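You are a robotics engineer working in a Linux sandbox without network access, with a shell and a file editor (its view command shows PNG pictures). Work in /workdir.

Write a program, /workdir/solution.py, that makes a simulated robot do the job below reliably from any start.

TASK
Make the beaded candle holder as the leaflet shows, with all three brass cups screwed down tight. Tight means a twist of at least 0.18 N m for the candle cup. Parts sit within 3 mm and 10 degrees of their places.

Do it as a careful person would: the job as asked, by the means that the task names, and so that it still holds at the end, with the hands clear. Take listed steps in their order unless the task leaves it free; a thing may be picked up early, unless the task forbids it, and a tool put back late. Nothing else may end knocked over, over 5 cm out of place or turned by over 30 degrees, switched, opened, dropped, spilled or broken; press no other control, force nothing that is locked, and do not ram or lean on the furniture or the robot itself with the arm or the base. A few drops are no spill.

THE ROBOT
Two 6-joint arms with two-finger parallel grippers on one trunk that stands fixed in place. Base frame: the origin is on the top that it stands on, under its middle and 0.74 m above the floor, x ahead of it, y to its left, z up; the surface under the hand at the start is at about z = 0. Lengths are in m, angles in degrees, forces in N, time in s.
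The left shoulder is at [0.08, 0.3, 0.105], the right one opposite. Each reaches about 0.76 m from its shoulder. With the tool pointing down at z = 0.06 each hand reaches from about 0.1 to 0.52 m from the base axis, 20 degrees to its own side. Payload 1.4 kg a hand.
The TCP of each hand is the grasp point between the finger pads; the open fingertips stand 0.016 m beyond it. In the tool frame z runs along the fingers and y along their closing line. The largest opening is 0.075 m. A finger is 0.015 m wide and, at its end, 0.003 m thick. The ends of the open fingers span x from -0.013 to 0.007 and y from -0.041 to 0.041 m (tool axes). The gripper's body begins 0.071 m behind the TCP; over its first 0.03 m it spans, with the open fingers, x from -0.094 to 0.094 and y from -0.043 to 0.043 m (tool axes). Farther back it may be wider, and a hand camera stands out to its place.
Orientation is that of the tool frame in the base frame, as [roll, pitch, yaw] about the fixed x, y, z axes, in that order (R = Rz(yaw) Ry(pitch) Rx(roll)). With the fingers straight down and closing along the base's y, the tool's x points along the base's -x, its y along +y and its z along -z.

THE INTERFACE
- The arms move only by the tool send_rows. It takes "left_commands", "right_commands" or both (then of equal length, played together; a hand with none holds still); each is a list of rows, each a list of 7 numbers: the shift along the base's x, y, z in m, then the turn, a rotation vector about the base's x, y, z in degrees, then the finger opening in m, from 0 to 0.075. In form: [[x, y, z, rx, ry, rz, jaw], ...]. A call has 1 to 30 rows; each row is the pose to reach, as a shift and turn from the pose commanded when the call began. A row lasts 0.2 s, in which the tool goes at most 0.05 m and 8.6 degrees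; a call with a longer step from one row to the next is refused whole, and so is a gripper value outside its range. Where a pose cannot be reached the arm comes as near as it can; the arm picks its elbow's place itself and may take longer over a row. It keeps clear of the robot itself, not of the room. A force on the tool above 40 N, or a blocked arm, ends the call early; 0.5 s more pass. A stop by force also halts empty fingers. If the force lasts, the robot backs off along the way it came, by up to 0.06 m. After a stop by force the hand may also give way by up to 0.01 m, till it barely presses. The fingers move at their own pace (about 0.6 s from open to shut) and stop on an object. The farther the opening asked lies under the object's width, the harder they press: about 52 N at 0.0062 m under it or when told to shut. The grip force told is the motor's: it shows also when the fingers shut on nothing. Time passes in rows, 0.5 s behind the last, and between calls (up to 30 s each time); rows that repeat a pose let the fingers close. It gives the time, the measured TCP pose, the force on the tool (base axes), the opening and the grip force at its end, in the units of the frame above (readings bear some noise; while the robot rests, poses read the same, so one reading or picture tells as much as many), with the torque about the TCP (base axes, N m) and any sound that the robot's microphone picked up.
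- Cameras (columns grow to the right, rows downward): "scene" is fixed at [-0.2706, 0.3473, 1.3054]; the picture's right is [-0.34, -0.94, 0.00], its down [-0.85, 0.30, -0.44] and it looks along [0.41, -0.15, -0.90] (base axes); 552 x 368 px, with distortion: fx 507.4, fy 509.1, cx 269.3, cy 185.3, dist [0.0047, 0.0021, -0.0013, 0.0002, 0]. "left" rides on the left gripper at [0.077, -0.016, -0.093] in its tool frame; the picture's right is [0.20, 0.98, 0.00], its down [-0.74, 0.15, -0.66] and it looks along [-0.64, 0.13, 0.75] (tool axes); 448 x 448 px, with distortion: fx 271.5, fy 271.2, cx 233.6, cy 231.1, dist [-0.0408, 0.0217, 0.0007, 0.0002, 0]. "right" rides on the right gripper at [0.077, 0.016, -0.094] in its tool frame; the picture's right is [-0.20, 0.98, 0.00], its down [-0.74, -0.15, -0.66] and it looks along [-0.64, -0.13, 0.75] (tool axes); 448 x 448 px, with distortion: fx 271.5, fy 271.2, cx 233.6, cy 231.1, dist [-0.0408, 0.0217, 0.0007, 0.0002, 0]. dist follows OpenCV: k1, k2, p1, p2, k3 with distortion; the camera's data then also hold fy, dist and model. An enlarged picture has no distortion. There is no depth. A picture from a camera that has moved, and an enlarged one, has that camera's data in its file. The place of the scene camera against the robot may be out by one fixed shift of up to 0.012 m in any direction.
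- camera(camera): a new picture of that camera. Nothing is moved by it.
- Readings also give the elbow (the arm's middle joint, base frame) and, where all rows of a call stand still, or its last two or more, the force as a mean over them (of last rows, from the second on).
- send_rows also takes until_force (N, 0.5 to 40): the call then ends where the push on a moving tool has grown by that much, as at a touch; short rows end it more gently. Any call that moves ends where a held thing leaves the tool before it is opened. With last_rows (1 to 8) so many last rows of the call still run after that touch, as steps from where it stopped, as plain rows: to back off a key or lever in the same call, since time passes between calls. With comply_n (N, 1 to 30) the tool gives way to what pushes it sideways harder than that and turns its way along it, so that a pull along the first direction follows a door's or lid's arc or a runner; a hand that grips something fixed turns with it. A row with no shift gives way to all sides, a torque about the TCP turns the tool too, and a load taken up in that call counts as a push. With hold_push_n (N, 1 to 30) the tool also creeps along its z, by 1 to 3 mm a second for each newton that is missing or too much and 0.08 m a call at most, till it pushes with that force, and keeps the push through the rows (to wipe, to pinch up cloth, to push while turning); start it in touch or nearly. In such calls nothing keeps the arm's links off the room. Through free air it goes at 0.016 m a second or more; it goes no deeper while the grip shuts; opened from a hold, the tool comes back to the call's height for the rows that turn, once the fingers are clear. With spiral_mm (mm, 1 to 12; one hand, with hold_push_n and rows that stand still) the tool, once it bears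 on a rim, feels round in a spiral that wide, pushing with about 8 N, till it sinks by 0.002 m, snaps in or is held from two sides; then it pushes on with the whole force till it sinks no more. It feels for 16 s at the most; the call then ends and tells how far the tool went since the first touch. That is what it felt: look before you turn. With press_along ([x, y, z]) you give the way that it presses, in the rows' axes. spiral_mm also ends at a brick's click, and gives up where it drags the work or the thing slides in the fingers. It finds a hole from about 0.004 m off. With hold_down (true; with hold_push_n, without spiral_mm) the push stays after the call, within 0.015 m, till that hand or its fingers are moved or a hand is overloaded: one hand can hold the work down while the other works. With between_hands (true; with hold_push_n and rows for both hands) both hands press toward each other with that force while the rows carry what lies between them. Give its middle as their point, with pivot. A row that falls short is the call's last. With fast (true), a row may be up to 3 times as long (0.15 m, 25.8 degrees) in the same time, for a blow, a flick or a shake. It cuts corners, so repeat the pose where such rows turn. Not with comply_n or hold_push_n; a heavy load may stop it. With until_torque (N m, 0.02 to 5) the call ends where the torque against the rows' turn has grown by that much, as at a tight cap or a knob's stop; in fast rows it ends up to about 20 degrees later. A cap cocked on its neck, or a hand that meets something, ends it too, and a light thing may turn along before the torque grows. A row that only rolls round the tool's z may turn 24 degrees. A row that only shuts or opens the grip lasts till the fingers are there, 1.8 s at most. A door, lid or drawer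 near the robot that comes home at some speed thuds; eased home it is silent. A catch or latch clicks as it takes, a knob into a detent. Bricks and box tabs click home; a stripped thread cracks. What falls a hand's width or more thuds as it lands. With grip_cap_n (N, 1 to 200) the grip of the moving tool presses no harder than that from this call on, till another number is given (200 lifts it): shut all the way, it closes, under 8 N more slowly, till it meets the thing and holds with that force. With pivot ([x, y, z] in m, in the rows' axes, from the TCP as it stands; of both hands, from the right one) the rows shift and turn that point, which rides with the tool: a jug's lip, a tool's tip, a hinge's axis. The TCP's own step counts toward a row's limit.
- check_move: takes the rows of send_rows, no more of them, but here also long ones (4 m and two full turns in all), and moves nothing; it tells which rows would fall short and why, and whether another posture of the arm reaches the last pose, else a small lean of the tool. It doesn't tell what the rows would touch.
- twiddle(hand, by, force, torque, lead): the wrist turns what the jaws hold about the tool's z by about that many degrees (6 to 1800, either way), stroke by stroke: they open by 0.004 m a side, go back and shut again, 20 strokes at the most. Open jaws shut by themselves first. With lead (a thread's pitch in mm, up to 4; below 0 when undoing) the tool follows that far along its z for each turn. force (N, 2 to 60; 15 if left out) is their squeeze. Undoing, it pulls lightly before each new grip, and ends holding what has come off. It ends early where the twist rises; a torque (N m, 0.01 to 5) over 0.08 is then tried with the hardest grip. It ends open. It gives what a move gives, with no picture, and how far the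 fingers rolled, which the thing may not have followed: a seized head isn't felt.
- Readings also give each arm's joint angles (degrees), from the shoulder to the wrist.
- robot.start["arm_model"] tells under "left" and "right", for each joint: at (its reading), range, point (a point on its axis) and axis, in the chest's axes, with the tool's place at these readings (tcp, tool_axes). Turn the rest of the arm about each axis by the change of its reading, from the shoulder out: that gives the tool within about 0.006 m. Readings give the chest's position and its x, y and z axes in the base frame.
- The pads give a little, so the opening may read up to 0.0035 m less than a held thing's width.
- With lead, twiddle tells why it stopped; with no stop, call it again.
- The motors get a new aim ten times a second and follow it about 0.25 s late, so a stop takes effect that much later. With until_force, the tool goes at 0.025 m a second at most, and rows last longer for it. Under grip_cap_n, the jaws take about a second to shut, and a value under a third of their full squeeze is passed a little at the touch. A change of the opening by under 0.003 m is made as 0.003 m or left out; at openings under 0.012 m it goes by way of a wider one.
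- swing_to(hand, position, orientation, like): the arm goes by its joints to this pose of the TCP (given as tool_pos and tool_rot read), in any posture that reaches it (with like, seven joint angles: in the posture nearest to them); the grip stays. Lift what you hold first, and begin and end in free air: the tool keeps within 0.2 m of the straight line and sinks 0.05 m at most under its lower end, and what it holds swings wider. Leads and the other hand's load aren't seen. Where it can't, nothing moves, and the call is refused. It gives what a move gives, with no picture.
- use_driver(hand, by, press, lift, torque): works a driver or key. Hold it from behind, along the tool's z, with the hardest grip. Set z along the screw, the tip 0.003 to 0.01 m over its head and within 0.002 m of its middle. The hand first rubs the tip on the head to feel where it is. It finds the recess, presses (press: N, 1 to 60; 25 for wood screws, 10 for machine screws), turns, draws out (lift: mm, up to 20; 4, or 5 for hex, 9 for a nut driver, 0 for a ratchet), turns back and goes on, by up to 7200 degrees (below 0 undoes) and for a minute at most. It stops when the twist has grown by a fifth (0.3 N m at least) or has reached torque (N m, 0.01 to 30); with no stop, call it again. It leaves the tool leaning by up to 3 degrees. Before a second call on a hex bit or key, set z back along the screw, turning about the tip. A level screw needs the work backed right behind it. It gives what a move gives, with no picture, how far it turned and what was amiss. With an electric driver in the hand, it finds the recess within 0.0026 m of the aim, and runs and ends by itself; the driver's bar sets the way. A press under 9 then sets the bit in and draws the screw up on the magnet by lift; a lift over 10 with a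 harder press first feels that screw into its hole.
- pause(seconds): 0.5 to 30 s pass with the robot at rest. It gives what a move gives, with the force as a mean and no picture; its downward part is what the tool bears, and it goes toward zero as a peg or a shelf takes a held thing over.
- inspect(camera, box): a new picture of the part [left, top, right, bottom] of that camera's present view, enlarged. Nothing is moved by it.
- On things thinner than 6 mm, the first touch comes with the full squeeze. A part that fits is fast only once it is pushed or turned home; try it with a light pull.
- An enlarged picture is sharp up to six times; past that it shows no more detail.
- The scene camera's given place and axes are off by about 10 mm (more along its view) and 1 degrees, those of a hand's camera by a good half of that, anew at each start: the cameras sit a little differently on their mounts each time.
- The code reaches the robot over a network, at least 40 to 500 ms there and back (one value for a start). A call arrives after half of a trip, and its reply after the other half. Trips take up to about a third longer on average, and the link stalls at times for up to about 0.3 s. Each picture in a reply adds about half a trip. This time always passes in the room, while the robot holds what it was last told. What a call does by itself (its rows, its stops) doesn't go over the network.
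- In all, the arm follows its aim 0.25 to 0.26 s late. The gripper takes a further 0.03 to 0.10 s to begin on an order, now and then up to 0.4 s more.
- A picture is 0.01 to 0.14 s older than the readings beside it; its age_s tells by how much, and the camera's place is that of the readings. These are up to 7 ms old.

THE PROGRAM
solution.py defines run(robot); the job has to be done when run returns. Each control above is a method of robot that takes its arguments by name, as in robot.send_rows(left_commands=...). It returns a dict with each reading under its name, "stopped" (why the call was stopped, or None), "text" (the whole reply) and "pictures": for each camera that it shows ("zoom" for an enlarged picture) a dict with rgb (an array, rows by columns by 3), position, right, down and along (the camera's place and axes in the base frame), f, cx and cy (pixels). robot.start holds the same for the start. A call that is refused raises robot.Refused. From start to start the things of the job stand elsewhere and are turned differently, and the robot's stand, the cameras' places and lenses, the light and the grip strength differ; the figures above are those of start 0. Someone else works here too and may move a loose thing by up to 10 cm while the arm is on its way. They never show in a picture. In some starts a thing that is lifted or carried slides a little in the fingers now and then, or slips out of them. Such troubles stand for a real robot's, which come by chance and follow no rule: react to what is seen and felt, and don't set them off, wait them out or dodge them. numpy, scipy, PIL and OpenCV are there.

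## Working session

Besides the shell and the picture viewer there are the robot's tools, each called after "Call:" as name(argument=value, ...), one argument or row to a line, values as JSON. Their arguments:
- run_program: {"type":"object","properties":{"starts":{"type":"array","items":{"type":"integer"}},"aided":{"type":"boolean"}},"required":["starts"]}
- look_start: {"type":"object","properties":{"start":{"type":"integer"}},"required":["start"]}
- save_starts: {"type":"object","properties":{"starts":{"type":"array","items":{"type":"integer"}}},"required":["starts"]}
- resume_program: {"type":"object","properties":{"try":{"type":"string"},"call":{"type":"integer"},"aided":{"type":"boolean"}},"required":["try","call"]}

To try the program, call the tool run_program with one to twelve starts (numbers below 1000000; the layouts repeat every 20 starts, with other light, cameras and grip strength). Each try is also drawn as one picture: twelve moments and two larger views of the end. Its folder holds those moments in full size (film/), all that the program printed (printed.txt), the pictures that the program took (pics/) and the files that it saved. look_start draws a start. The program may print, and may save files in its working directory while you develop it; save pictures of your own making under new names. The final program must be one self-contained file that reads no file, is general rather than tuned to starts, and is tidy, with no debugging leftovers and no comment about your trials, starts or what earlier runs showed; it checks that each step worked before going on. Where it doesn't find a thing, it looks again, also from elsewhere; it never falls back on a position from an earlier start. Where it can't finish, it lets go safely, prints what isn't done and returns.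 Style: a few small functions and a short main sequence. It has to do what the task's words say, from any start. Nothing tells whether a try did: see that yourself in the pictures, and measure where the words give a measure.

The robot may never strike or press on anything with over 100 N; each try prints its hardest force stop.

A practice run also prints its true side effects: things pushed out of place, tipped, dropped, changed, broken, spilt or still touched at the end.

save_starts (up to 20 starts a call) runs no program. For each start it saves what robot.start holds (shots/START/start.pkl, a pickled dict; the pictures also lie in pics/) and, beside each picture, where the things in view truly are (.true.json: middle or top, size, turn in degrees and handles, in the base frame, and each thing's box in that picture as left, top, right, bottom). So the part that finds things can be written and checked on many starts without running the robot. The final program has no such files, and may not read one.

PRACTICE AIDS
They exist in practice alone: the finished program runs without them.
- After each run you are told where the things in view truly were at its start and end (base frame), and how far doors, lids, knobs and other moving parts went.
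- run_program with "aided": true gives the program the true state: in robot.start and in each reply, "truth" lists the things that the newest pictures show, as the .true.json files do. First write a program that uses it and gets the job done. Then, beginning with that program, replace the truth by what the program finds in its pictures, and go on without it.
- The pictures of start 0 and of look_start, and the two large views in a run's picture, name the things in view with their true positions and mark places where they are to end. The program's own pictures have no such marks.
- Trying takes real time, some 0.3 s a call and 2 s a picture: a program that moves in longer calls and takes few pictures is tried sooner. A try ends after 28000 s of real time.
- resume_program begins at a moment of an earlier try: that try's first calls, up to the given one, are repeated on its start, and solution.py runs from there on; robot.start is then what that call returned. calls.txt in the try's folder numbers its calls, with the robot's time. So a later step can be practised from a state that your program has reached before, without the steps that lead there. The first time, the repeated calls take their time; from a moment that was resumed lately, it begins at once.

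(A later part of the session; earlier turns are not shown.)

View /workdir/pics/scenes0.png

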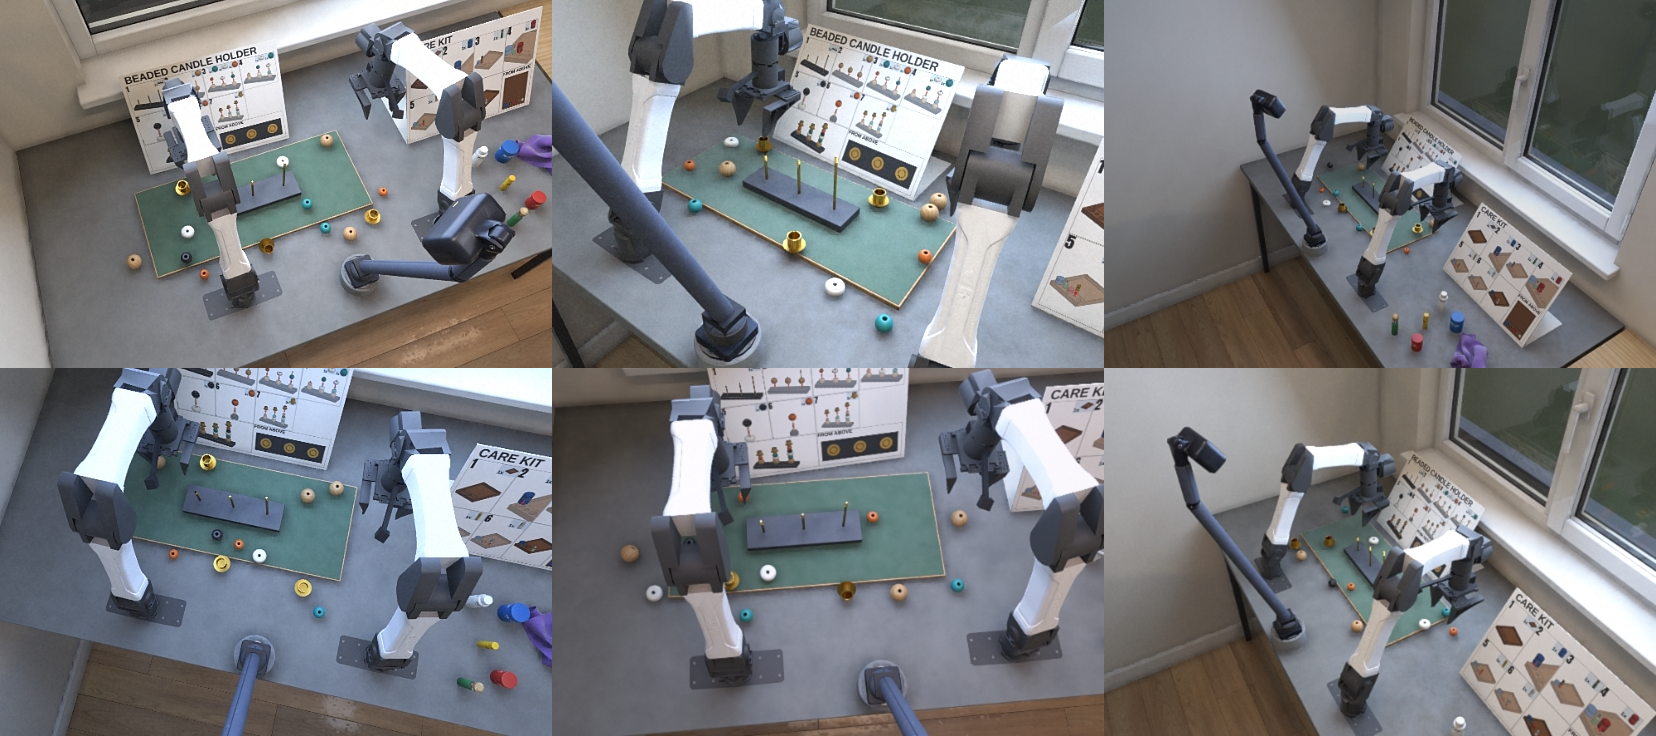

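View /workdir/pics/scenes6.png

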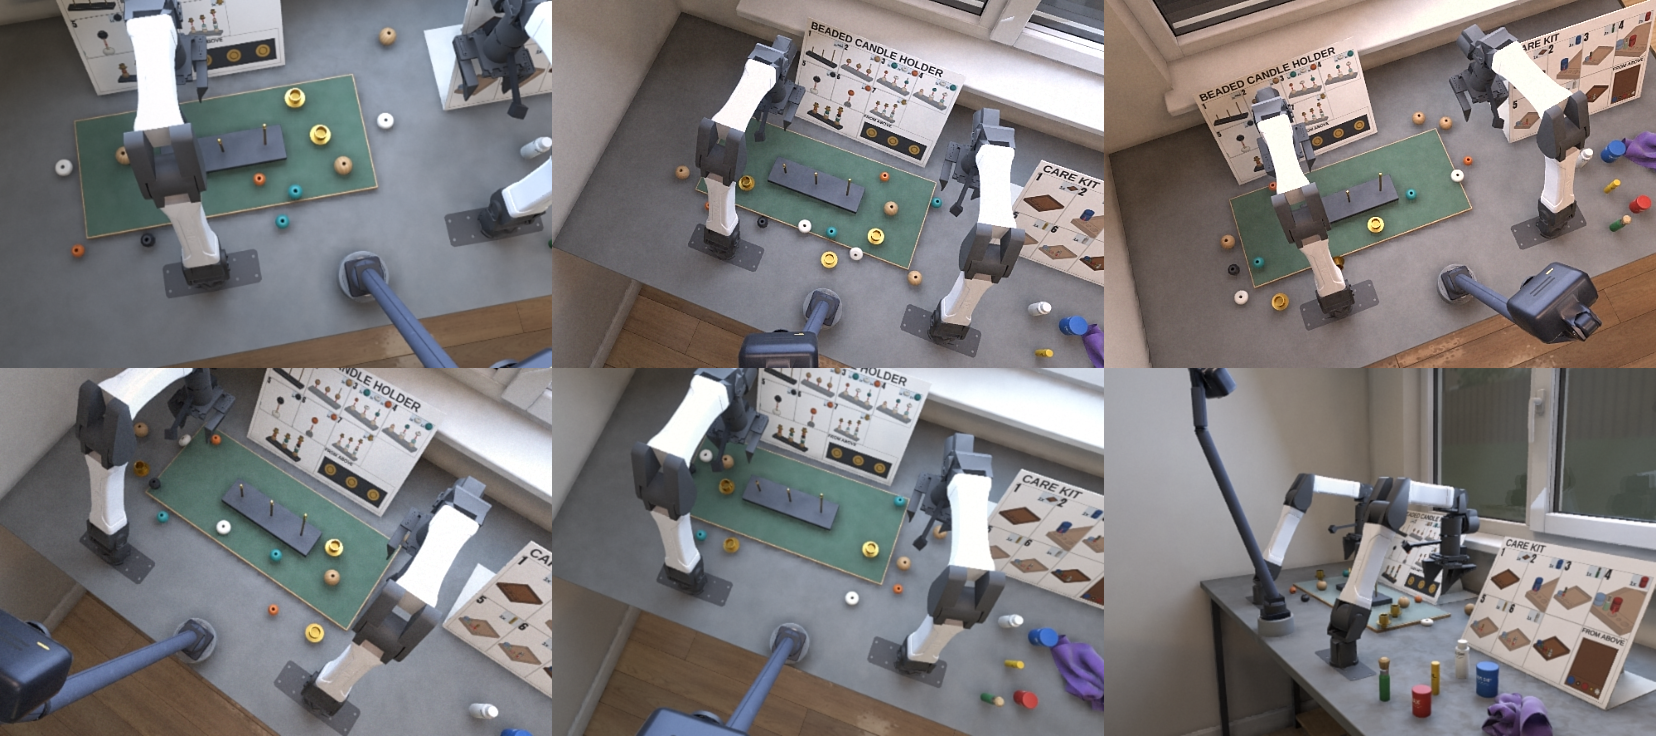

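View /workdir/pics/scenes12.png

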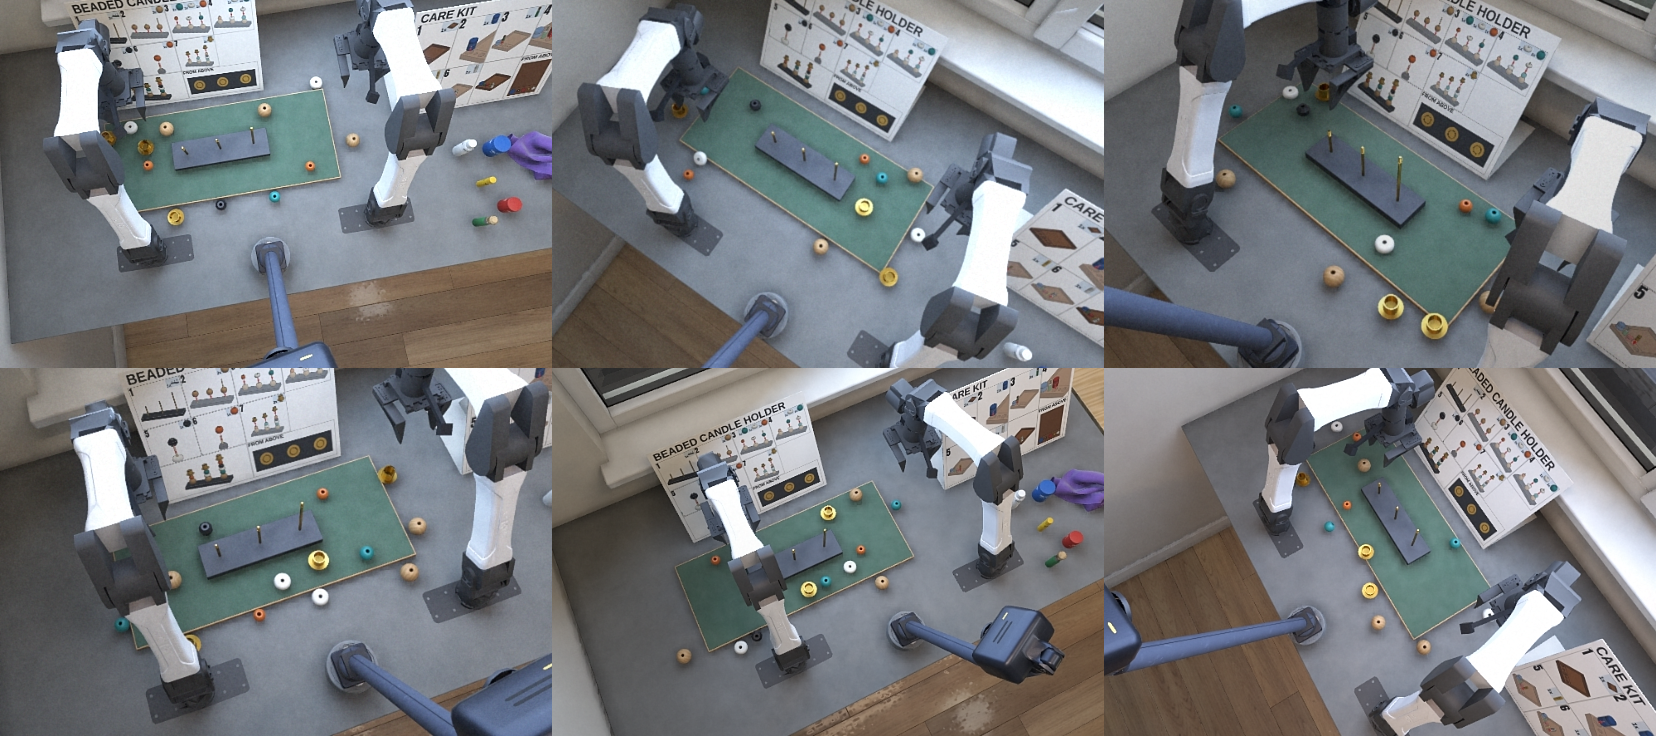

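```bash
cd /workdir; python3 -c "
import json
for s in range(20):
    th={}
    seen=set();L=[]
    for c in ['scene','left','right']:
        for t in json.load(open(f'shots/{s}/pics/000_{c}.true.json'))['things']:
            k=(t['name'],tuple(t['centre']))
            if k in seen: continue
            seen.add(k);L.append(t)
    cam=json.load(open(f'shots/{s}/pics/000_scene.json'))
    print('==',s,len(L),cam['position'],cam['along'],cam['f'])
    for t in sorted(L,key=lambda t:t['name']):
        print('  ',t['name'],t['centre'],t['size'] if 'bead' not in t['name'] and 'cup' not in t['name'] else '',t['yaw'],t['tilt'], {k:v for k,v in t.items() if k not in('name','centre','size','yaw','tilt','foot_top_z','box')})
" | head -400
```

```text
== 0 16 [-0.2706, 0.3473, 1.3054] [0.4138, -0.1477, -0.8983] 507.4
   candle board [0.305, 0.185, 0.006] [0.62, 0.26, 0.012] -90.0 0 {}
   candle cup [0.157, 0.198, 0.019]  54.0 46 {}
   candle cup [0.395, 0.36, 0.03]  -18.0 0 {}
   candle cup [0.139, -0.104, 0.018]  -100.0 0 {}
   candle holder leaflet [0.565, 0.222, 0.133] [0.42, 0.193, 0.265] -93.0 0 {}
   disc bead [0.381, 0.068, 0.02]  -86.0 0 {}
   disc bead [0.267, 0.385, 0.02]  167.0 0 {}
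   faceted bead [0.197, 0.408, 0.024]  139.0 0 {}
   large bead [0.399, -0.076, 0.029]  160.0 0 {}
   large bead [0.237, 0.54, 0.017]  -95.0 0 {}
   large bead [0.114, -0.025, 0.017]  179.0 0 {}
   round bead [0.232, 0.053, 0.025]  -120.0 0 {}
   round bead [0.153, 0.03, 0.013]  -104.0 0 {}
   slate foot [0.305, 0.185, 0.086] [0.26, 0.075, 0.149] -90.0 0 {}
   small bead [0.143, 0.377, 0.011]  54.0 0 {}
   small bead [0.199, -0.166, 0.011]  -147.0 0 {}
== 1 16 [-0.2764, -0.3496, 0.6419] [0.6602, 0.4621, -0.5922] 477.0
   candle board [0.355, 0.135, 0.006] [0.62, 0.26, 0.012] -90.0 0 {}
   candle cup [0.462, 0.325, 0.03]  100.0 0 {}
   candle cup [0.442, -0.011, 0.03]  -155.0 0 {}
   candle cup [0.23, 0.052, 0.03]  -38.0 0 {}
   candle holder leaflet [0.617, 0.144, 0.133] [0.42, 0.193, 0.265] -93.0 0 {}
   care kit leaflet [0.464, -0.565, 0.133] [0.42, 0.193, 0.265] -90.0 0 {}
   disc bead [0.201, -0.06, 0.008]  -71.0 0 {}
   disc bead [0.434, 0.409, 0.02]  71.0 0 {}
   large bead [0.464, -0.117, 0.029]  96.0 0 {}
   large bead [0.334, 0.325, 0.029]  81.0 0 {}
   large bead [0.525, -0.112, 0.017]  2.0 0 {}
   round bead [0.209, 0.301, 0.013]  -44.0 0 {}
   round bead [0.18, -0.17, 0.013]  54.0 180 {}
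   slate foot [0.355, 0.135, 0.086] [0.26, 0.075, 0.149] -90.0 0 {}
   small bead [0.298, 0.412, 0.023]  -131.0 0 {}
   small bead [0.349, -0.162, 0.023]  -117.0 0 {}
== 2 16 [-0.5887, -1.3839, 1.3805] [0.4145, 0.6911, -0.5921] 507.4
   candle board [0.355, 0.135, 0.006] [0.62, 0.26, 0.012] -90.0 0 {}
   candle cup [0.242, -0.067, 0.03]  -53.0 0 {}
   candle cup [0.208, 0.157, 0.018]  151.0 1 {}
   candle cup [0.403, -0.138, 0.03]  -99.0 0 {}
   candle holder leaflet [0.617, 0.137, 0.133] [0.42, 0.193, 0.265] -93.0 0 {}
   care kit leaflet [0.464, -0.565, 0.133] [0.42, 0.193, 0.265] -90.0 0 {}
   disc bead [0.169, 0.232, 0.008]  -23.0 0 {}
   faceted bead [0.32, 0.492, 0.014]  -117.0 129 {}
   large bead [0.479, -0.146, 0.029]  124.0 0 {}
   large bead [0.435, 0.379, 0.029]  66.0 0 {}
   polish bottle [0.245, -0.51, 0.041] [0.03, 0.03, 0.082] -90.0 0 {}
   round bead [0.23, 0.258, 0.025]  125.0 0 {}
   round bead [0.208, 0.007, 0.013]  17.0 0 {}
   slate foot [0.355, 0.135, 0.086] [0.26, 0.075, 0.149] -90.0 0 {}
   small bead [0.193, 0.332, 0.011]  -54.0 0 {}
   small bead [0.301, -0.207, 0.011]  39.0 0 {}
== 3 16 [0.0939, -0.0215, 0.9738] [0.1835, 0.0368, -0.9823] 376.9
   candle board [0.355, 0.135, 0.006] [0.62, 0.26, 0.012] -90.0 0 {}
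   candle cup [0.206, 0.133, 0.018]  90.0 0 {}
   candle cup [0.189, -0.084, 0.018]  166.0 0 {}
   candle cup [0.463, 0.231, 0.03]  -7.0 0 {}
   candle holder leaflet [0.614, 0.125, 0.133] [0.42, 0.193, 0.265] -90.0 0 {}
   disc bead [0.245, 0.042, 0.02]  -95.0 0 {}
   faceted bead [0.275, 0.16, 0.024]  -139.0 0 {}
   large bead [0.426, -0.048, 0.029]  -41.0 0 {}
   large bead [0.436, 0.362, 0.029]  100.0 0 {}
   large bead [0.462, -0.118, 0.029]  -77.0 0 {}
   polish bottle [0.245, -0.51, 0.041] [0.03, 0.03, 0.082] -90.0 0 {}
   round bead [0.294, 0.425, 0.025]  91.0 0 {}
   round bead [0.137, -0.135, 0.013]  41.0 0 {}
   slate foot [0.355, 0.135, 0.086] [0.26, 0.075, 0.149] -90.0 0 {}
   small bead [0.204, 0.262, 0.011]  -14.0 0 {}
   small bead [0.263, 0.1, 0.023]  -17.0 0 {}
== 4 16 [-0.0432, 0.1251, 1.0389] [0.3056, -0.0251, -0.9518] 478.0
   candle board [0.355, 0.135, 0.006] [0.62, 0.26, 0.012] -90.0 0 {}
   candle cup [0.412, 0.414, 0.03]  77.0 0 {}
   candle cup [0.249, 0.307, 0.03]  15.0 0 {}
   candle cup [0.207, 0.051, 0.02]  158.0 49 {}
   candle holder leaflet [0.613, 0.093, 0.133] [0.42, 0.193, 0.265] -86.0 0 {}
   disc bead [0.261, 0.222, 0.02]  133.0 0 {}
   disc bead [0.238, 0.476, 0.008]  -31.0 0 {}
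   faceted bead [0.341, 0.393, 0.024]  162.0 0 {}
   large bead [0.194, -0.063, 0.017]  -128.0 0 {}
   large bead [0.332, 0.53, 0.018]  24.0 61 {}
   large bead [0.357, -0.226, 0.017]  -143.0 0 {}
   round bead [0.171, 0.275, 0.013]  72.0 0 {}
   round bead [0.2, -0.196, 0.013]  -85.0 0 {}
   slate foot [0.355, 0.135, 0.086] [0.26, 0.075, 0.149] -90.0 0 {}
   small bead [0.449, 0.27, 0.023]  -137.0 0 {}
   small bead [0.374, -0.025, 0.023]  78.0 0 {}
== 5 16 [-0.2627, -1.0054, 1.1844] [0.3717, 0.6615, -0.6513] 507.4
   candle board [0.355, 0.135, 0.006] [0.62, 0.26, 0.012] -90.0 0 {}
   candle cup [0.29, 0.323, 0.03]  53.0 0 {}
   candle cup [0.182, 0.387, 0.018]  -115.0 0 {}
   candle holder leaflet [0.615, 0.167, 0.133] [0.42, 0.193, 0.265] -90.0 0 {}
   disc bead [0.375, -0.168, 0.02]  120.0 0 {}
   disc bead [0.438, 0.258, 0.02]  -107.0 0 {}
   faceted bead [0.212, 0.138, 0.015]  -31.0 56 {}
   large bead [0.405, -0.046, 0.029]  -61.0 0 {}
   large bead [0.176, 0.317, 0.017]  155.0 0 {}
   large bead [0.193, -0.071, 0.017]  99.0 0 {}
   polish bottle [0.245, -0.51, 0.041] [0.03, 0.03, 0.082] -90.0 0 {}
   round bead [0.44, 0.493, 0.013]  -70.0 180 {}
   round bead [0.457, -0.164, 0.025]  -79.0 0 {}
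   slate foot [0.355, 0.135, 0.086] [0.26, 0.075, 0.149] -90.0 0 {}
   small bead [0.254, 0.084, 0.023]  144.0 0 {}
   small bead [0.439, -0.229, 0.011]  54.0 0 {}
== 6 16 [0.0167, 0.183, 1.0733] [0.2116, -0.0359, -0.9767] 507.4
   candle board [0.305, 0.235, 0.006] [0.62, 0.26, 0.012] -90.0 0 {}
   candle cup [0.394, 0.35, 0.03]  -146.0 0 {}
   candle cup [0.306, 0.026, 0.03]  -152.0 0 {}
   candle cup [0.396, 0.064, 0.03]  24.0 0 {}
   disc bead [0.316, -0.122, 0.008]  -58.0 0 {}
   disc bead [0.335, 0.577, 0.008]  -179.0 0 {}
   faceted bead [0.15, 0.419, 0.012]  -134.0 0 {}
   large bead [0.231, -0.008, 0.029]  60.0 0 {}
   large bead [0.333, 0.44, 0.029]  177.0 0 {}
   large bead [0.504, -0.167, 0.017]  -5.0 0 {}
   polish bottle [0.195, -0.41, 0.041] [0.03, 0.03, 0.082] -90.0 0 {}
   round bead [0.139, 0.138, 0.013]  -8.0 0 {}
   round bead [0.194, 0.101, 0.025]  68.0 0 {}
   slate foot [0.305, 0.235, 0.086] [0.26, 0.075, 0.149] -90.0 0 {}
   small bead [0.154, 0.565, 0.011]  -131.0 0 {}
   small bead [0.234, 0.17, 0.023]  -112.0 0 {}
== 7 16 [-0.1149, -0.0264, 1.355] [0.2974, 0.1107, -0.9483] 507.4
   candle board [0.305, 0.135, 0.006] [0.62, 0.26, 0.012] -90.0 0 {}
   candle cup [0.24, 0.314, 0.03]  70.0 0 {}
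   candle cup [0.126, 0.029, 0.018]  -127.0 0 {}
   candle cup [0.226, -0.065, 0.03]  9.0 0 {}
   candle holder leaflet [0.572, 0.076, 0.133] [0.42, 0.193, 0.265] -93.0 0 {}
   disc bead [0.166, -0.032, 0.015]  -90.0 41 {}
   disc bead [0.185, 0.122, 0.02]  51.0 0 {}
   faceted bead [0.156, 0.233, 0.012]  13.0 0 {}
   large bead [0.312, -0.078, 0.029]  108.0 0 {}
   large bead [0.207, 0.496, 0.017]  168.0 0 {}
   large bead [0.16, -0.196, 0.017]  103.0 0 {}
   round bead [0.194, 0.049, 0.025]  -39.0 0 {}
   round bead [0.377, -0.19, 0.013]  135.0 0 {}
   slate foot [0.305, 0.135, 0.086] [0.26, 0.075, 0.149] -90.0 0 {}
   small bead [0.147, 0.387, 0.011]  -116.0 0 {}
   small bead [0.394, -0.033, 0.023]  -11.0 0 {}
== 8 16 [-0.1161, 0.2613, 1.3417] [0.3114, -0.1141, -0.9434] 507.4
   candle board [0.305, 0.185, 0.006] [0.62, 0.26, 0.012] -90.0 0 {}
   candle cup [0.159, 0.271, 0.021]  -79.0 56 {}
   candle cup [0.118, 0.44, 0.018]  -107.0 0 {}
   candle cup [0.221, 0.14, 0.03]  71.0 0 {}
   candle holder leaflet [0.572, 0.251, 0.133] [0.42, 0.193, 0.265] -88.0 0 {}
   disc bead [0.274, -0.121, 0.02]  -87.0 0 {}
   disc bead [0.165, 0.533, 0.008]  -76.0 0 {}
   faceted bead [0.24, 0.532, 0.012]  118.0 0 {}
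   large bead [0.478, -0.088, 0.017]  -72.0 0 {}
   large bead [0.317, 0.527, 0.017]  140.0 0 {}
   large bead [0.436, -0.155, 0.017]  -47.0 0 {}
   round bead [0.232, 0.464, 0.025]  -83.0 0 {}
   round bead [0.267, 0.02, 0.025]  85.0 0 {}
   slate foot [0.305, 0.185, 0.086] [0.26, 0.075, 0.149] -90.0 0 {}
   small bead [0.423, 0.367, 0.023]  82.0 0 {}
   small bead [0.308, -0.169, 0.011]  -65.0 0 {}
== 9 16 [0.0016, -0.2009, 1.0724] [0.2487, 0.1743, -0.9528] 444.8
   candle board [0.355, 0.035, 0.006] [0.62, 0.26, 0.012] -90.0 0 {}
   candle cup [0.27, 0.392, 0.018]  10.0 0 {}
   candle cup [0.177, -0.215, 0.018]  55.0 0 {}
   candle cup [0.377, -0.139, 0.03]  -146.0 0 {}
   candle holder leaflet [0.615, 0.02, 0.133] [0.42, 0.193, 0.265] -89.0 0 {}
   disc bead [0.263, 0.117, 0.02]  64.0 0 {}
   disc bead [0.403, 0.353, 0.015]  27.0 47 {}
   faceted bead [0.255, 0.332, 0.024]  -17.0 0 {}
   large bead [0.309, -0.176, 0.029]  0.0 0 {}
   large bead [0.359, 0.469, 0.017]  12.0 0 {}
   large bead [0.507, -0.288, 0.017]  -76.0 0 {}
   round bead [0.197, 0.262, 0.013]  83.0 0 {}
   round bead [0.277, -0.033, 0.025]  -106.0 0 {}
   slate foot [0.355, 0.035, 0.086] [0.26, 0.075, 0.149] -90.0 0 {}
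   small bead [0.45, 0.283, 0.023]  44.0 0 {}
   small bead [0.166, -0.104, 0.011]  -105.0 0 {}
== 10 16 [0.0158, -0.0676, 1.0402] [0.2225, 0.0792, -0.9717] 388.3
   candle board [0.355, 0.135, 0.006] [0.62, 0.26, 0.012] -90.0 0 {}
   candle cup [0.188, 0.244, 0.018]  -5.0 0 {}
   candle cup [0.335, 0.317, 0.03]  47.0 0 {}
   candle cup [0.304, -0.115, 0.03]  71.0 0 {}
   candle holder leaflet [0.603, 0.098, 0.133] [0.42, 0.193, 0.265] -91.0 0 {}
   disc bead [0.165, -0.112, 0.008]  -63.0 0 {}
   disc bead [0.403, 0.412, 0.02]  -105.0 0 {}
   faceted bead [0.351, 0.435, 0.024]  -178.0 0 {}
   large bead [0.418, -0.28, 0.017]  104.0 0 {}
   large bead [0.403, 0.346, 0.029]  -179.0 0 {}
   large bead [0.3, -0.212, 0.017]  -68.0 0 {}
   round bead [0.184, 0.332, 0.013]  75.0 0 {}
   round bead [0.461, -0.147, 0.025]  -173.0 0 {}
   slate foot [0.355, 0.135, 0.086] [0.26, 0.075, 0.149] -90.0 0 {}
   small bead [0.515, 0.375, 0.012]  102.0 106 {}
   small bead [0.23, -0.219, 0.011]  -127.0 0 {}
== 11 16 [-0.4459, -1.3319, 0.485] [0.4786, 0.8555, -0.1977] 507.4
   candle board [0.355, 0.135, 0.006] [0.62, 0.26, 0.012] -90.0 0 {}
   candle cup [0.335, 0.437, 0.03]  -5.0 0 {}
   candle cup [0.326, -0.112, 0.03]  -107.0 0 {}
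   candle cup [0.253, -0.168, 0.03]  -29.0 0 {}
   candle holder leaflet [0.614, 0.149, 0.133] [0.42, 0.193, 0.265] -91.0 0 {}
   disc bead [0.381, -0.196, 0.008]  46.0 0 {}
   disc bead [0.457, 0.242, 0.02]  -45.0 0 {}
   faceted bead [0.183, 0.227, 0.012]  -17.0 0 {}
   large bead [0.543, -0.196, 0.018]  -32.0 96 {}
   large bead [0.274, 0.288, 0.029]  122.0 0 {}
   large bead [0.399, -0.049, 0.029]  -89.0 0 {}
   polish bottle [0.245, -0.51, 0.041] [0.03, 0.03, 0.082] -90.0 0 {}
   round bead [0.438, 0.417, 0.025]  -67.0 0 {}
   slate foot [0.355, 0.135, 0.086] [0.26, 0.075, 0.149] -90.0 0 {}
   small bead [0.185, 0.344, 0.012]  -42.0 74 {}
   small bead [0.467, -0.031, 0.023]  140.0 0 {}
== 12 16 [0.009, 0.0127, 1.0454] [0.1842, -0.0308, -0.9824] 385.5
   candle board [0.305, 0.085, 0.006] [0.62, 0.26, 0.012] -90.0 0 {}
   candle cup [0.384, 0.381, 0.03]  101.0 0 {}
   candle cup [0.343, 0.284, 0.03]  90.0 0 {}
   candle cup [0.144, 0.231, 0.018]  37.0 0 {}
   candle holder leaflet [0.561, 0.149, 0.133] [0.42, 0.193, 0.265] -91.0 0 {}
   disc bead [0.455, -0.208, 0.008]  -116.0 0 {}
   disc bead [0.407, 0.32, 0.02]  5.0 0 {}
   faceted bead [0.156, 0.108, 0.012]  -62.0 0 {}
   large bead [0.392, -0.05, 0.029]  156.0 0 {}
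   large bead [0.384, 0.222, 0.029]  86.0 0 {}
   large bead [0.271, -0.275, 0.017]  30.0 0 {}
   round bead [0.276, 0.417, 0.013]  51.0 0 {}
   round bead [0.153, -0.037, 0.013]  119.0 0 {}
   slate foot [0.305, 0.085, 0.086] [0.26, 0.075, 0.149] -90.0 0 {}
   small bead [0.293, 0.285, 0.023]  103.0 0 {}
   small bead [0.218, -0.145, 0.023]  138.0 0 {}
== 13 16 [0.1019, -0.0668, 0.988] [0.2292, 0.1512, -0.9616] 397.3
   candle board [0.355, 0.135, 0.006] [0.62, 0.26, 0.012] -90.0 0 {}
   candle cup [0.292, 0.493, 0.018]  -77.0 0 {}
   candle cup [0.338, -0.053, 0.03]  -44.0 0 {}
   candle cup [0.229, -0.191, 0.018]  -145.0 1 {}
   care kit leaflet [0.464, -0.565, 0.133] [0.42, 0.193, 0.265] -90.0 0 {}
   disc bead [0.355, -0.2, 0.008]  -60.0 0 {}
   disc bead [0.216, 0.365, 0.015]  128.0 40 {}
   faceted bead [0.412, 0.331, 0.024]  109.0 0 {}
   large bead [0.477, -0.117, 0.029]  -23.0 0 {}
   large bead [0.199, -0.017, 0.017]  141.0 0 {}
   polish bottle [0.245, -0.51, 0.041] [0.03, 0.03, 0.082] -90.0 0 {}
   round bead [0.375, 0.48, 0.013]  -145.0 0 {}
   round bead [0.425, -0.051, 0.025]  23.0 0 {}
   slate foot [0.355, 0.135, 0.086] [0.26, 0.075, 0.149] -90.0 0 {}
   small bead [0.165, 0.365, 0.011]  101.0 0 {}
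   small bead [0.445, 0.012, 0.023]  81.0 0 {}
== 14 16 [-0.0948, -0.3031, 0.8291] [0.4448, 0.4109, -0.7958] 505.9
   candle board [0.355, 0.135, 0.006] [0.62, 0.26, 0.012] -90.0 0 {}
   candle cup [0.468, 0.361, 0.03]  -89.0 0 {}
   candle cup [0.191, -0.083, 0.018]  -70.0 0 {}
   candle cup [0.215, -0.158, 0.019]  87.0 6 {}
   candle holder leaflet [0.622, 0.168, 0.133] [0.42, 0.193, 0.265] -89.0 0 {}
   care kit leaflet [0.464, -0.565, 0.133] [0.42, 0.193, 0.265] -90.0 0 {}
   disc bead [0.272, 0.004, 0.02]  113.0 0 {}
   disc bead [0.422, 0.427, 0.02]  -121.0 0 {}
   faceted bead [0.402, 0.362, 0.024]  12.0 0 {}
   large bead [0.165, 0.028, 0.017]  -19.0 0 {}
   large bead [0.17, 0.34, 0.017]  -161.0 0 {}
   large bead [0.311, -0.202, 0.017]  163.0 0 {}
   round bead [0.303, 0.479, 0.013]  -144.0 0 {}
   round bead [0.453, -0.108, 0.025]  12.0 0 {}
   slate foot [0.355, 0.135, 0.086] [0.26, 0.075, 0.149] -90.0 0 {}
   small bead [0.438, -0.056, 0.023]  116.0 0 {}
== 15 16 [-0.0654, 0.163, 1.0005] [0.3141, -0.1099, -0.943] 486.5
   candle board [0.305, 0.085, 0.006] [0.62, 0.26, 0.012] -90.0 0 {}
   candle cup [0.148, 0.288, 0.018]  -118.0 0 {}
   candle cup [0.228, -0.019, 0.03]  -180.0 0 {}
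   candle cup [0.37, -0.241, 0.018]  -8.0 1 {}
   candle holder leaflet [0.562, 0.042, 0.133] [0.42, 0.193, 0.265] -92.0 0 {}
   disc bead [0.156, 0.003, 0.008]  52.0 0 {}
   disc bead [0.211, 0.068, 0.02]  30.0 0 {}
   faceted bead [0.378, 0.186, 0.024]  12.0 0 {}
   large bead [0.142, -0.191, 0.017]  -6.0 0 {}
   large bead [0.288, 0.285, 0.029]  -156.0 0 {}
   large bead [0.232, -0.251, 0.017]  94.0 0 {}
   round bead [0.235, 0.41, 0.013]  -90.0 0 {}
   round bead [0.209, -0.121, 0.025]  159.0 0 {}
   slate foot [0.305, 0.085, 0.086] [0.26, 0.075, 0.149] -90.0 0 {}
   small bead [0.161, 0.136, 0.011]  105.0 0 {}
   small bead [0.372, -0.084, 0.023]  -102.0 0 {}
== 16 16 [-0.0839, 0.2922, 1.3528] [0.2663, -0.1286, -0.9553] 507.4
   candle board [0.305, 0.185, 0.006] [0.62, 0.26, 0.012] -90.0 0 {}
   candle cup [0.413, 0.284, 0.03]  114.0 0 {}
   candle cup [0.213, 0.185, 0.03]  90.0 0 {}
   candle cup [0.391, 0.041, 0.03]  -22.0 0 {}
   candle holder leaflet [0.577, 0.212, 0.133] [0.42, 0.193, 0.265] -90.0 0 {}
   disc bead [0.223, 0.055, 0.02]  8.0 0 {}
   disc bead [0.151, 0.413, 0.008]  175.0 0 {}
   faceted bead [0.16, 0.363, 0.014]  -19.0 16 {}
   large bead [0.407, -0.055, 0.029]  158.0 0 {}
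   large bead [0.193, 0.556, 0.017]  -180.0 180 {}
   large bead [0.146, -0.005, 0.017]  66.0 0 {}
   round bead [0.213, 0.134, 0.025]  179.0 0 {}
   round bead [0.334, -0.15, 0.013]  -175.0 0 {}
   slate foot [0.305, 0.185, 0.086] [0.26, 0.075, 0.149] -90.0 0 {}
   small bead [0.399, 0.383, 0.023]  -117.0 0 {}
   small bead [0.254, 0.006, 0.023]  58.0 0 {}
== 17 16 [0.1029, -0.1488, 1.0205] [0.1271, 0.2162, -0.968] 370.2
   candle board [0.355, 0.135, 0.006] [0.62, 0.26, 0.012] -90.0 0 {}
   candle cup [0.187, 0.381, 0.018]  -8.0 0 {}
   candle cup [0.192, -0.003, 0.018]  -51.0 0 {}
   candle cup [0.236, 0.094, 0.03]  -143.0 0 {}
   candle holder leaflet [0.626, 0.148, 0.133] [0.42, 0.193, 0.265] -90.0 0 {}
   care kit leaflet [0.464, -0.565, 0.133] [0.42, 0.193, 0.265] -90.0 0 {}
   disc bead [0.436, -0.222, 0.008]  129.0 0 {}
   disc bead [0.361, 0.49, 0.008]  48.0 0 {}
   large bead [0.238, -0.203, 0.017]  63.0 0 {}
   large bead [0.363, 0.324, 0.029]  -144.0 0 {}
   large bead [0.168, -0.088, 0.017]  -14.0 0 {}
   round bead [0.185, 0.214, 0.014]  90.0 119 {}
   round bead [0.463, -0.009, 0.025]  -133.0 0 {}
   slate foot [0.355, 0.135, 0.086] [0.26, 0.075, 0.149] -90.0 0 {}
   small bead [0.393, 0.42, 0.023]  42.0 0 {}
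   small bead [0.259, 0.242, 0.023]  134.0 0 {}
== 18 16 [-0.0045, -0.0961, 0.9995] [0.2651, 0.1286, -0.9556] 375.3
   candle board [0.355, 0.135, 0.006] [0.62, 0.26, 0.012] -90.0 0 {}
   candle cup [0.203, 0.228, 0.018]  -83.0 0 {}
   candle cup [0.198, -0.01, 0.018]  -87.0 0 {}
   candle cup [0.248, 0.157, 0.03]  133.0 0 {}
   candle holder leaflet [0.614, 0.112, 0.133] [0.42, 0.193, 0.265] -93.0 0 {}
   disc bead [0.217, -0.203, 0.008]  115.0 0 {}
   disc bead [0.381, 0.431, 0.02]  77.0 0 {}
   faceted bead [0.465, 0.43, 0.024]  -99.0 0 {}
   large bead [0.415, -0.067, 0.029]  97.0 0 {}
   large bead [0.449, 0.373, 0.029]  69.0 0 {}
   large bead [0.381, -0.154, 0.029]  148.0 0 {}
   round bead [0.43, 0.287, 0.025]  17.0 0 {}
   round bead [0.295, -0.2, 0.013]  -113.0 0 {}
   slate foot [0.355, 0.135, 0.086] [0.26, 0.075, 0.149] -90.0 0 {}
   small bead [0.209, 0.34, 0.011]  66.0 0 {}
   small bead [0.456, -0.221, 0.011]  71.0 0 {}
== 19 16 [-0.0274, 0.5296, 1.307] [0.2304, -0.3072, -0.9233] 494.6
   candle board [0.355, 0.185, 0.006] [0.62, 0.26, 0.012] -90.0 0 {}
   candle cup [0.211, 0.304, 0.018]  -67.0 3 {}
   candle cup [0.413, -0.012, 0.03]  105.0 0 {}
   candle cup [0.452, 0.09, 0.03]  -102.0 0 {}
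   candle holder leaflet [0.61, 0.17, 0.133] [0.42, 0.193, 0.265] -91.0 0 {}
   disc bead [0.274, 0.06, 0.02]  113.0 0 {}
   disc bead [0.213, 0.51, 0.008]  117.0 0 {}
   faceted bead [0.419, 0.453, 0.024]  39.0 0 {}
   large bead [0.336, -0.238, 0.017]  -99.0 0 {}
   large bead [0.476, 0.431, 0.029]  -13.0 0 {}
   large bead [0.191, -0.127, 0.017]  -62.0 0 {}
   polish bottle [0.245, -0.46, 0.041] [0.03, 0.03, 0.082] -90.0 0 {}
   round bead [0.184, 0.415, 0.013]  -46.0 0 {}
   round bead [0.419, -0.168, 0.013]  -19.0 0 {}
   slate foot [0.355, 0.185, 0.086] [0.26, 0.075, 0.149] -90.0 0 {}
   small bead [0.299, 0.522, 0.011]  -126.0 0 {}
```

```bash
cd /workdir; cat > solution.py <<'E'
import numpy as np
from PIL import Image
def run(robot):
    print(dir(robot))
    rows=[[-0.0,0.03*i/1,0.015*i,0,0,0,0.075] for i in range(1,7)]
    r=robot.send_rows(left_commands=rows)
    print(r['text'], r.keys(), list(r['pictures']))
    r=robot.inspect(camera='scene',box=[220,15,430,205])
    print(r['text'], {k:(v if k!='rgb' else v.shape) for k,v in r['pictures']['zoom'].items()})
    r=robot.inspect(camera='scene',box=[240,30,330,110])
    r=robot.inspect(camera='scene',box=[310,50,420,130])
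    r=robot.inspect(camera='scene',box=[220,70,360,170])
    r=robot.inspect(camera='scene',box=[180,140,350,260])
E
```

```text
(no output)
```

Call:
run_program(
  starts=[1],
  aided=true,
)

```text
start 1: the program ran to its end; ended at 2 s after 6 calls; force stops 0; side effects: none; picture: runs/003_start1/film.png
truly, at the start (base frame, m): large bead middle [0.464, -0.117, 0.029], turned 96.0 degrees; small bead middle [0.298, 0.412, 0.023], turned -131.0 degrees; large bead middle [0.334, 0.325, 0.029], turned 81.0 degrees; disc bead middle [0.201, -0.06, 0.008], turned -71.0 degrees; round bead middle [0.209, 0.301, 0.013], turned -44.0 degrees; large bead middle [0.525, -0.112, 0.017], turned 2.0 degrees; round bead middle [0.18, -0.17, 0.013], turned 54.0 degrees; disc bead middle [0.434, 0.409, 0.02], turned 71.0 degrees; small bead middle [0.349, -0.162, 0.023], turned -117.0 degrees; candle cup middle [0.462, 0.325, 0.03], turned 100.0 degrees; candle cup middle [0.442, -0.011, 0.03], turned -155.0 degrees; candle cup middle [0.23, 0.052, 0.03], turned -38.0 degrees; slate foot middle [0.355, 0.135, 0.086], turned -90.0 degrees; candle board middle [0.355, 0.135, 0.006], turned -90.0 degrees; candle holder leaflet middle [0.617, 0.144, 0.133], turned -93.0 degrees; care kit leaflet middle [0.464, -0.565, 0.133], turned -90.0 degrees
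truly, at the end (base frame, m): large bead middle [0.464, -0.117, 0.029], turned 96.0 degrees; small bead middle [0.298, 0.412, 0.023], turned -131.0 degrees; large bead middle [0.334, 0.325, 0.029], turned 81.0 degrees; disc bead middle [0.201, -0.06, 0.008], turned -71.0 degrees; round bead middle [0.209, 0.301, 0.013], turned -44.0 degrees; large bead middle [0.525, -0.112, 0.017], turned 2.0 degrees; round bead middle [0.18, -0.17, 0.013], turned 54.0 degrees; disc bead middle [0.434, 0.409, 0.02], turned 71.0 degrees; small bead middle [0.349, -0.162, 0.023], turned -117.0 degrees; candle cup middle [0.462, 0.325, 0.03], turned 100.0 degrees; candle cup middle [0.442, -0.011, 0.03], turned -155.0 degrees; candle cup middle [0.23, 0.052, 0.03], turned -38.0 degrees; slate foot middle [0.355, 0.135, 0.086], turned -90.0 degrees; candle board middle [0.355, 0.135, 0.006], turned -90.0 degrees; candle holder leaflet middle [0.617, 0.144, 0.133], turned -93.0 degrees; care kit leaflet middle [0.464, -0.565, 0.133], turned -90.0 degrees
['Refused', '__class__', '__delattr__', '__dict__', '__dir__', '__doc__', '__eq__', '__firstlineno__', '__format__', '__ge__', '__getattr__', '__getattribute__', '__getstate__', '__gt__', '__hash__', '__init__', '__init_subclass__', '__le__', '__lt__', '__module__', '__ne__', '__new__', '__reduce__', '__reduce_ex__', '__repr__', '__setattr__', '__sizeof__', '__static_attributes__', '__str__', '__subclasshook__', '__weakref__', '_answer', '_n', 'start']
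time_s: 1.0
left_tool_pos: [0.3954, 0.3481, 0.1498]
left_tool_rot: [-180.0, -0.5, -179.9]
left_wrist_force: [-3.2, -1.4, -2.2]
left_moment: [0.02, -0.04, 0.04]
left_opening: 0.0751
left_grasp_force: 0.1
left_joint angles: [-7.2, 26.3, 0.0, 66.5, 87.8, 90.1, -7.1]
left_elbow: [0.1961, 0.317, 0.3421]
left hand out of reach, approached as far as the arm can: row 2 (row 2: joint 4 at its end (1 is at the shoulder); short by 0.009 m and 0.0 degrees)
right_tool_pos: [0.3876, -0.221, 0.122]
right_tool_rot: [180.0, -1.3, 180.0]
right_wrist_force: [-0.3, -0.1, 0.2]
right_moment: [0.0, 0.0, 0.01]
right_opening: 0.0751
right_grasp_force: 0.1
right_joint angles: [11.9, 25.5, 0.0, 74.1, 81.6, 89.7, 11.8]
right_elbow: [0.1909, -0.2721, 0.3431]
left joints allow a turn about the tool's z of: [110.0, -130.0]
chest position: [-0.0, 0.0, 0.1049]
chest axes: [[1.0, 0.0, 0.0], [0.0, 1.0, 0.0], [0.0, 0.0, 1.0]] dict_keys(['stopped', 'text', 'time_s', 'left_tool_pos', 'left_tool_rot', 'left_wrist_force', 'left_moment', 'left_opening', 'left_grasp_force', 'left_joint angles', 'left_elbow', 'left hand out of reach, approached as far as the arm can', 'right_tool_pos', 'right_tool_rot', 'right_wrist_force', 'right_moment', 'right_opening', 'right_grasp_force', 'right_joint angles', 'right_elbow', "left joints allow a turn about the tool's z of", 'chest position', 'chest axes', 'truth', 'pictures']) []
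1.97 times; it has an f, cx and cy of its own {'position': array([-0.2764, -0.3496,  0.6419]), 'right': array([ 0.5734, -0.8193,  0.    ]), 'down': array([-0.4852, -0.3396, -0.8058]), 'along': array([ 0.6602,  0.4621, -0.5922]), 'f': 939.0, 'cx': 166.3, 'cy': 333.3, 'age_s': 0.069, 'rgb': (372, 552, 3)}
```

```bash
cd /workdir; ls -R runs/003_start1; cat runs/003_start1/calls.txt; python3 -c "
from PIL import Image
import glob
fs=sorted(glob.glob('runs/003_start1/pics/*zoom*.png'))
print(fs)
W=Image.new('RGB',(552*3,500*2))
for i,f in enumerate(fs):
    W.paste(Image.open(f),((i%3)*552,(i//3)*500))
W.save('pics/t.png')
"
```

```text
runs/003_start1:
calls.txt
film
film.png
pics
printed.txt
solution.py

runs/003_start1/film:
00_0s.png
01_0s.png
02_0s.png
03_0s.png
04_0s.png
05_0s.png
06_2s.png
07_2s.png
08_2s.png
09_2s.png
10_2s.png
11_2s.png

runs/003_start1/pics:
000_left.json
000_left.png
000_right.json
000_right.png
000_scene.json
000_scene.png
002_zoom.json
002_zoom.png
003_zoom.json
003_zoom.png
004_zoom.json
004_zoom.png
005_zoom.json
005_zoom.png
006_zoom.json
006_zoom.png
1 1.0 s send_rows
2 1.1 s inspect
3 1.3 s inspect
4 1.5 s inspect
5 1.6 s inspect
6 1.8 s inspect
['runs/003_start1/pics/002_zoom.png', 'runs/003_start1/pics/003_zoom.png', 'runs/003_start1/pics/004_zoom.png', 'runs/003_start1/pics/005_zoom.png', 'runs/003_start1/pics/006_zoom.png']
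```

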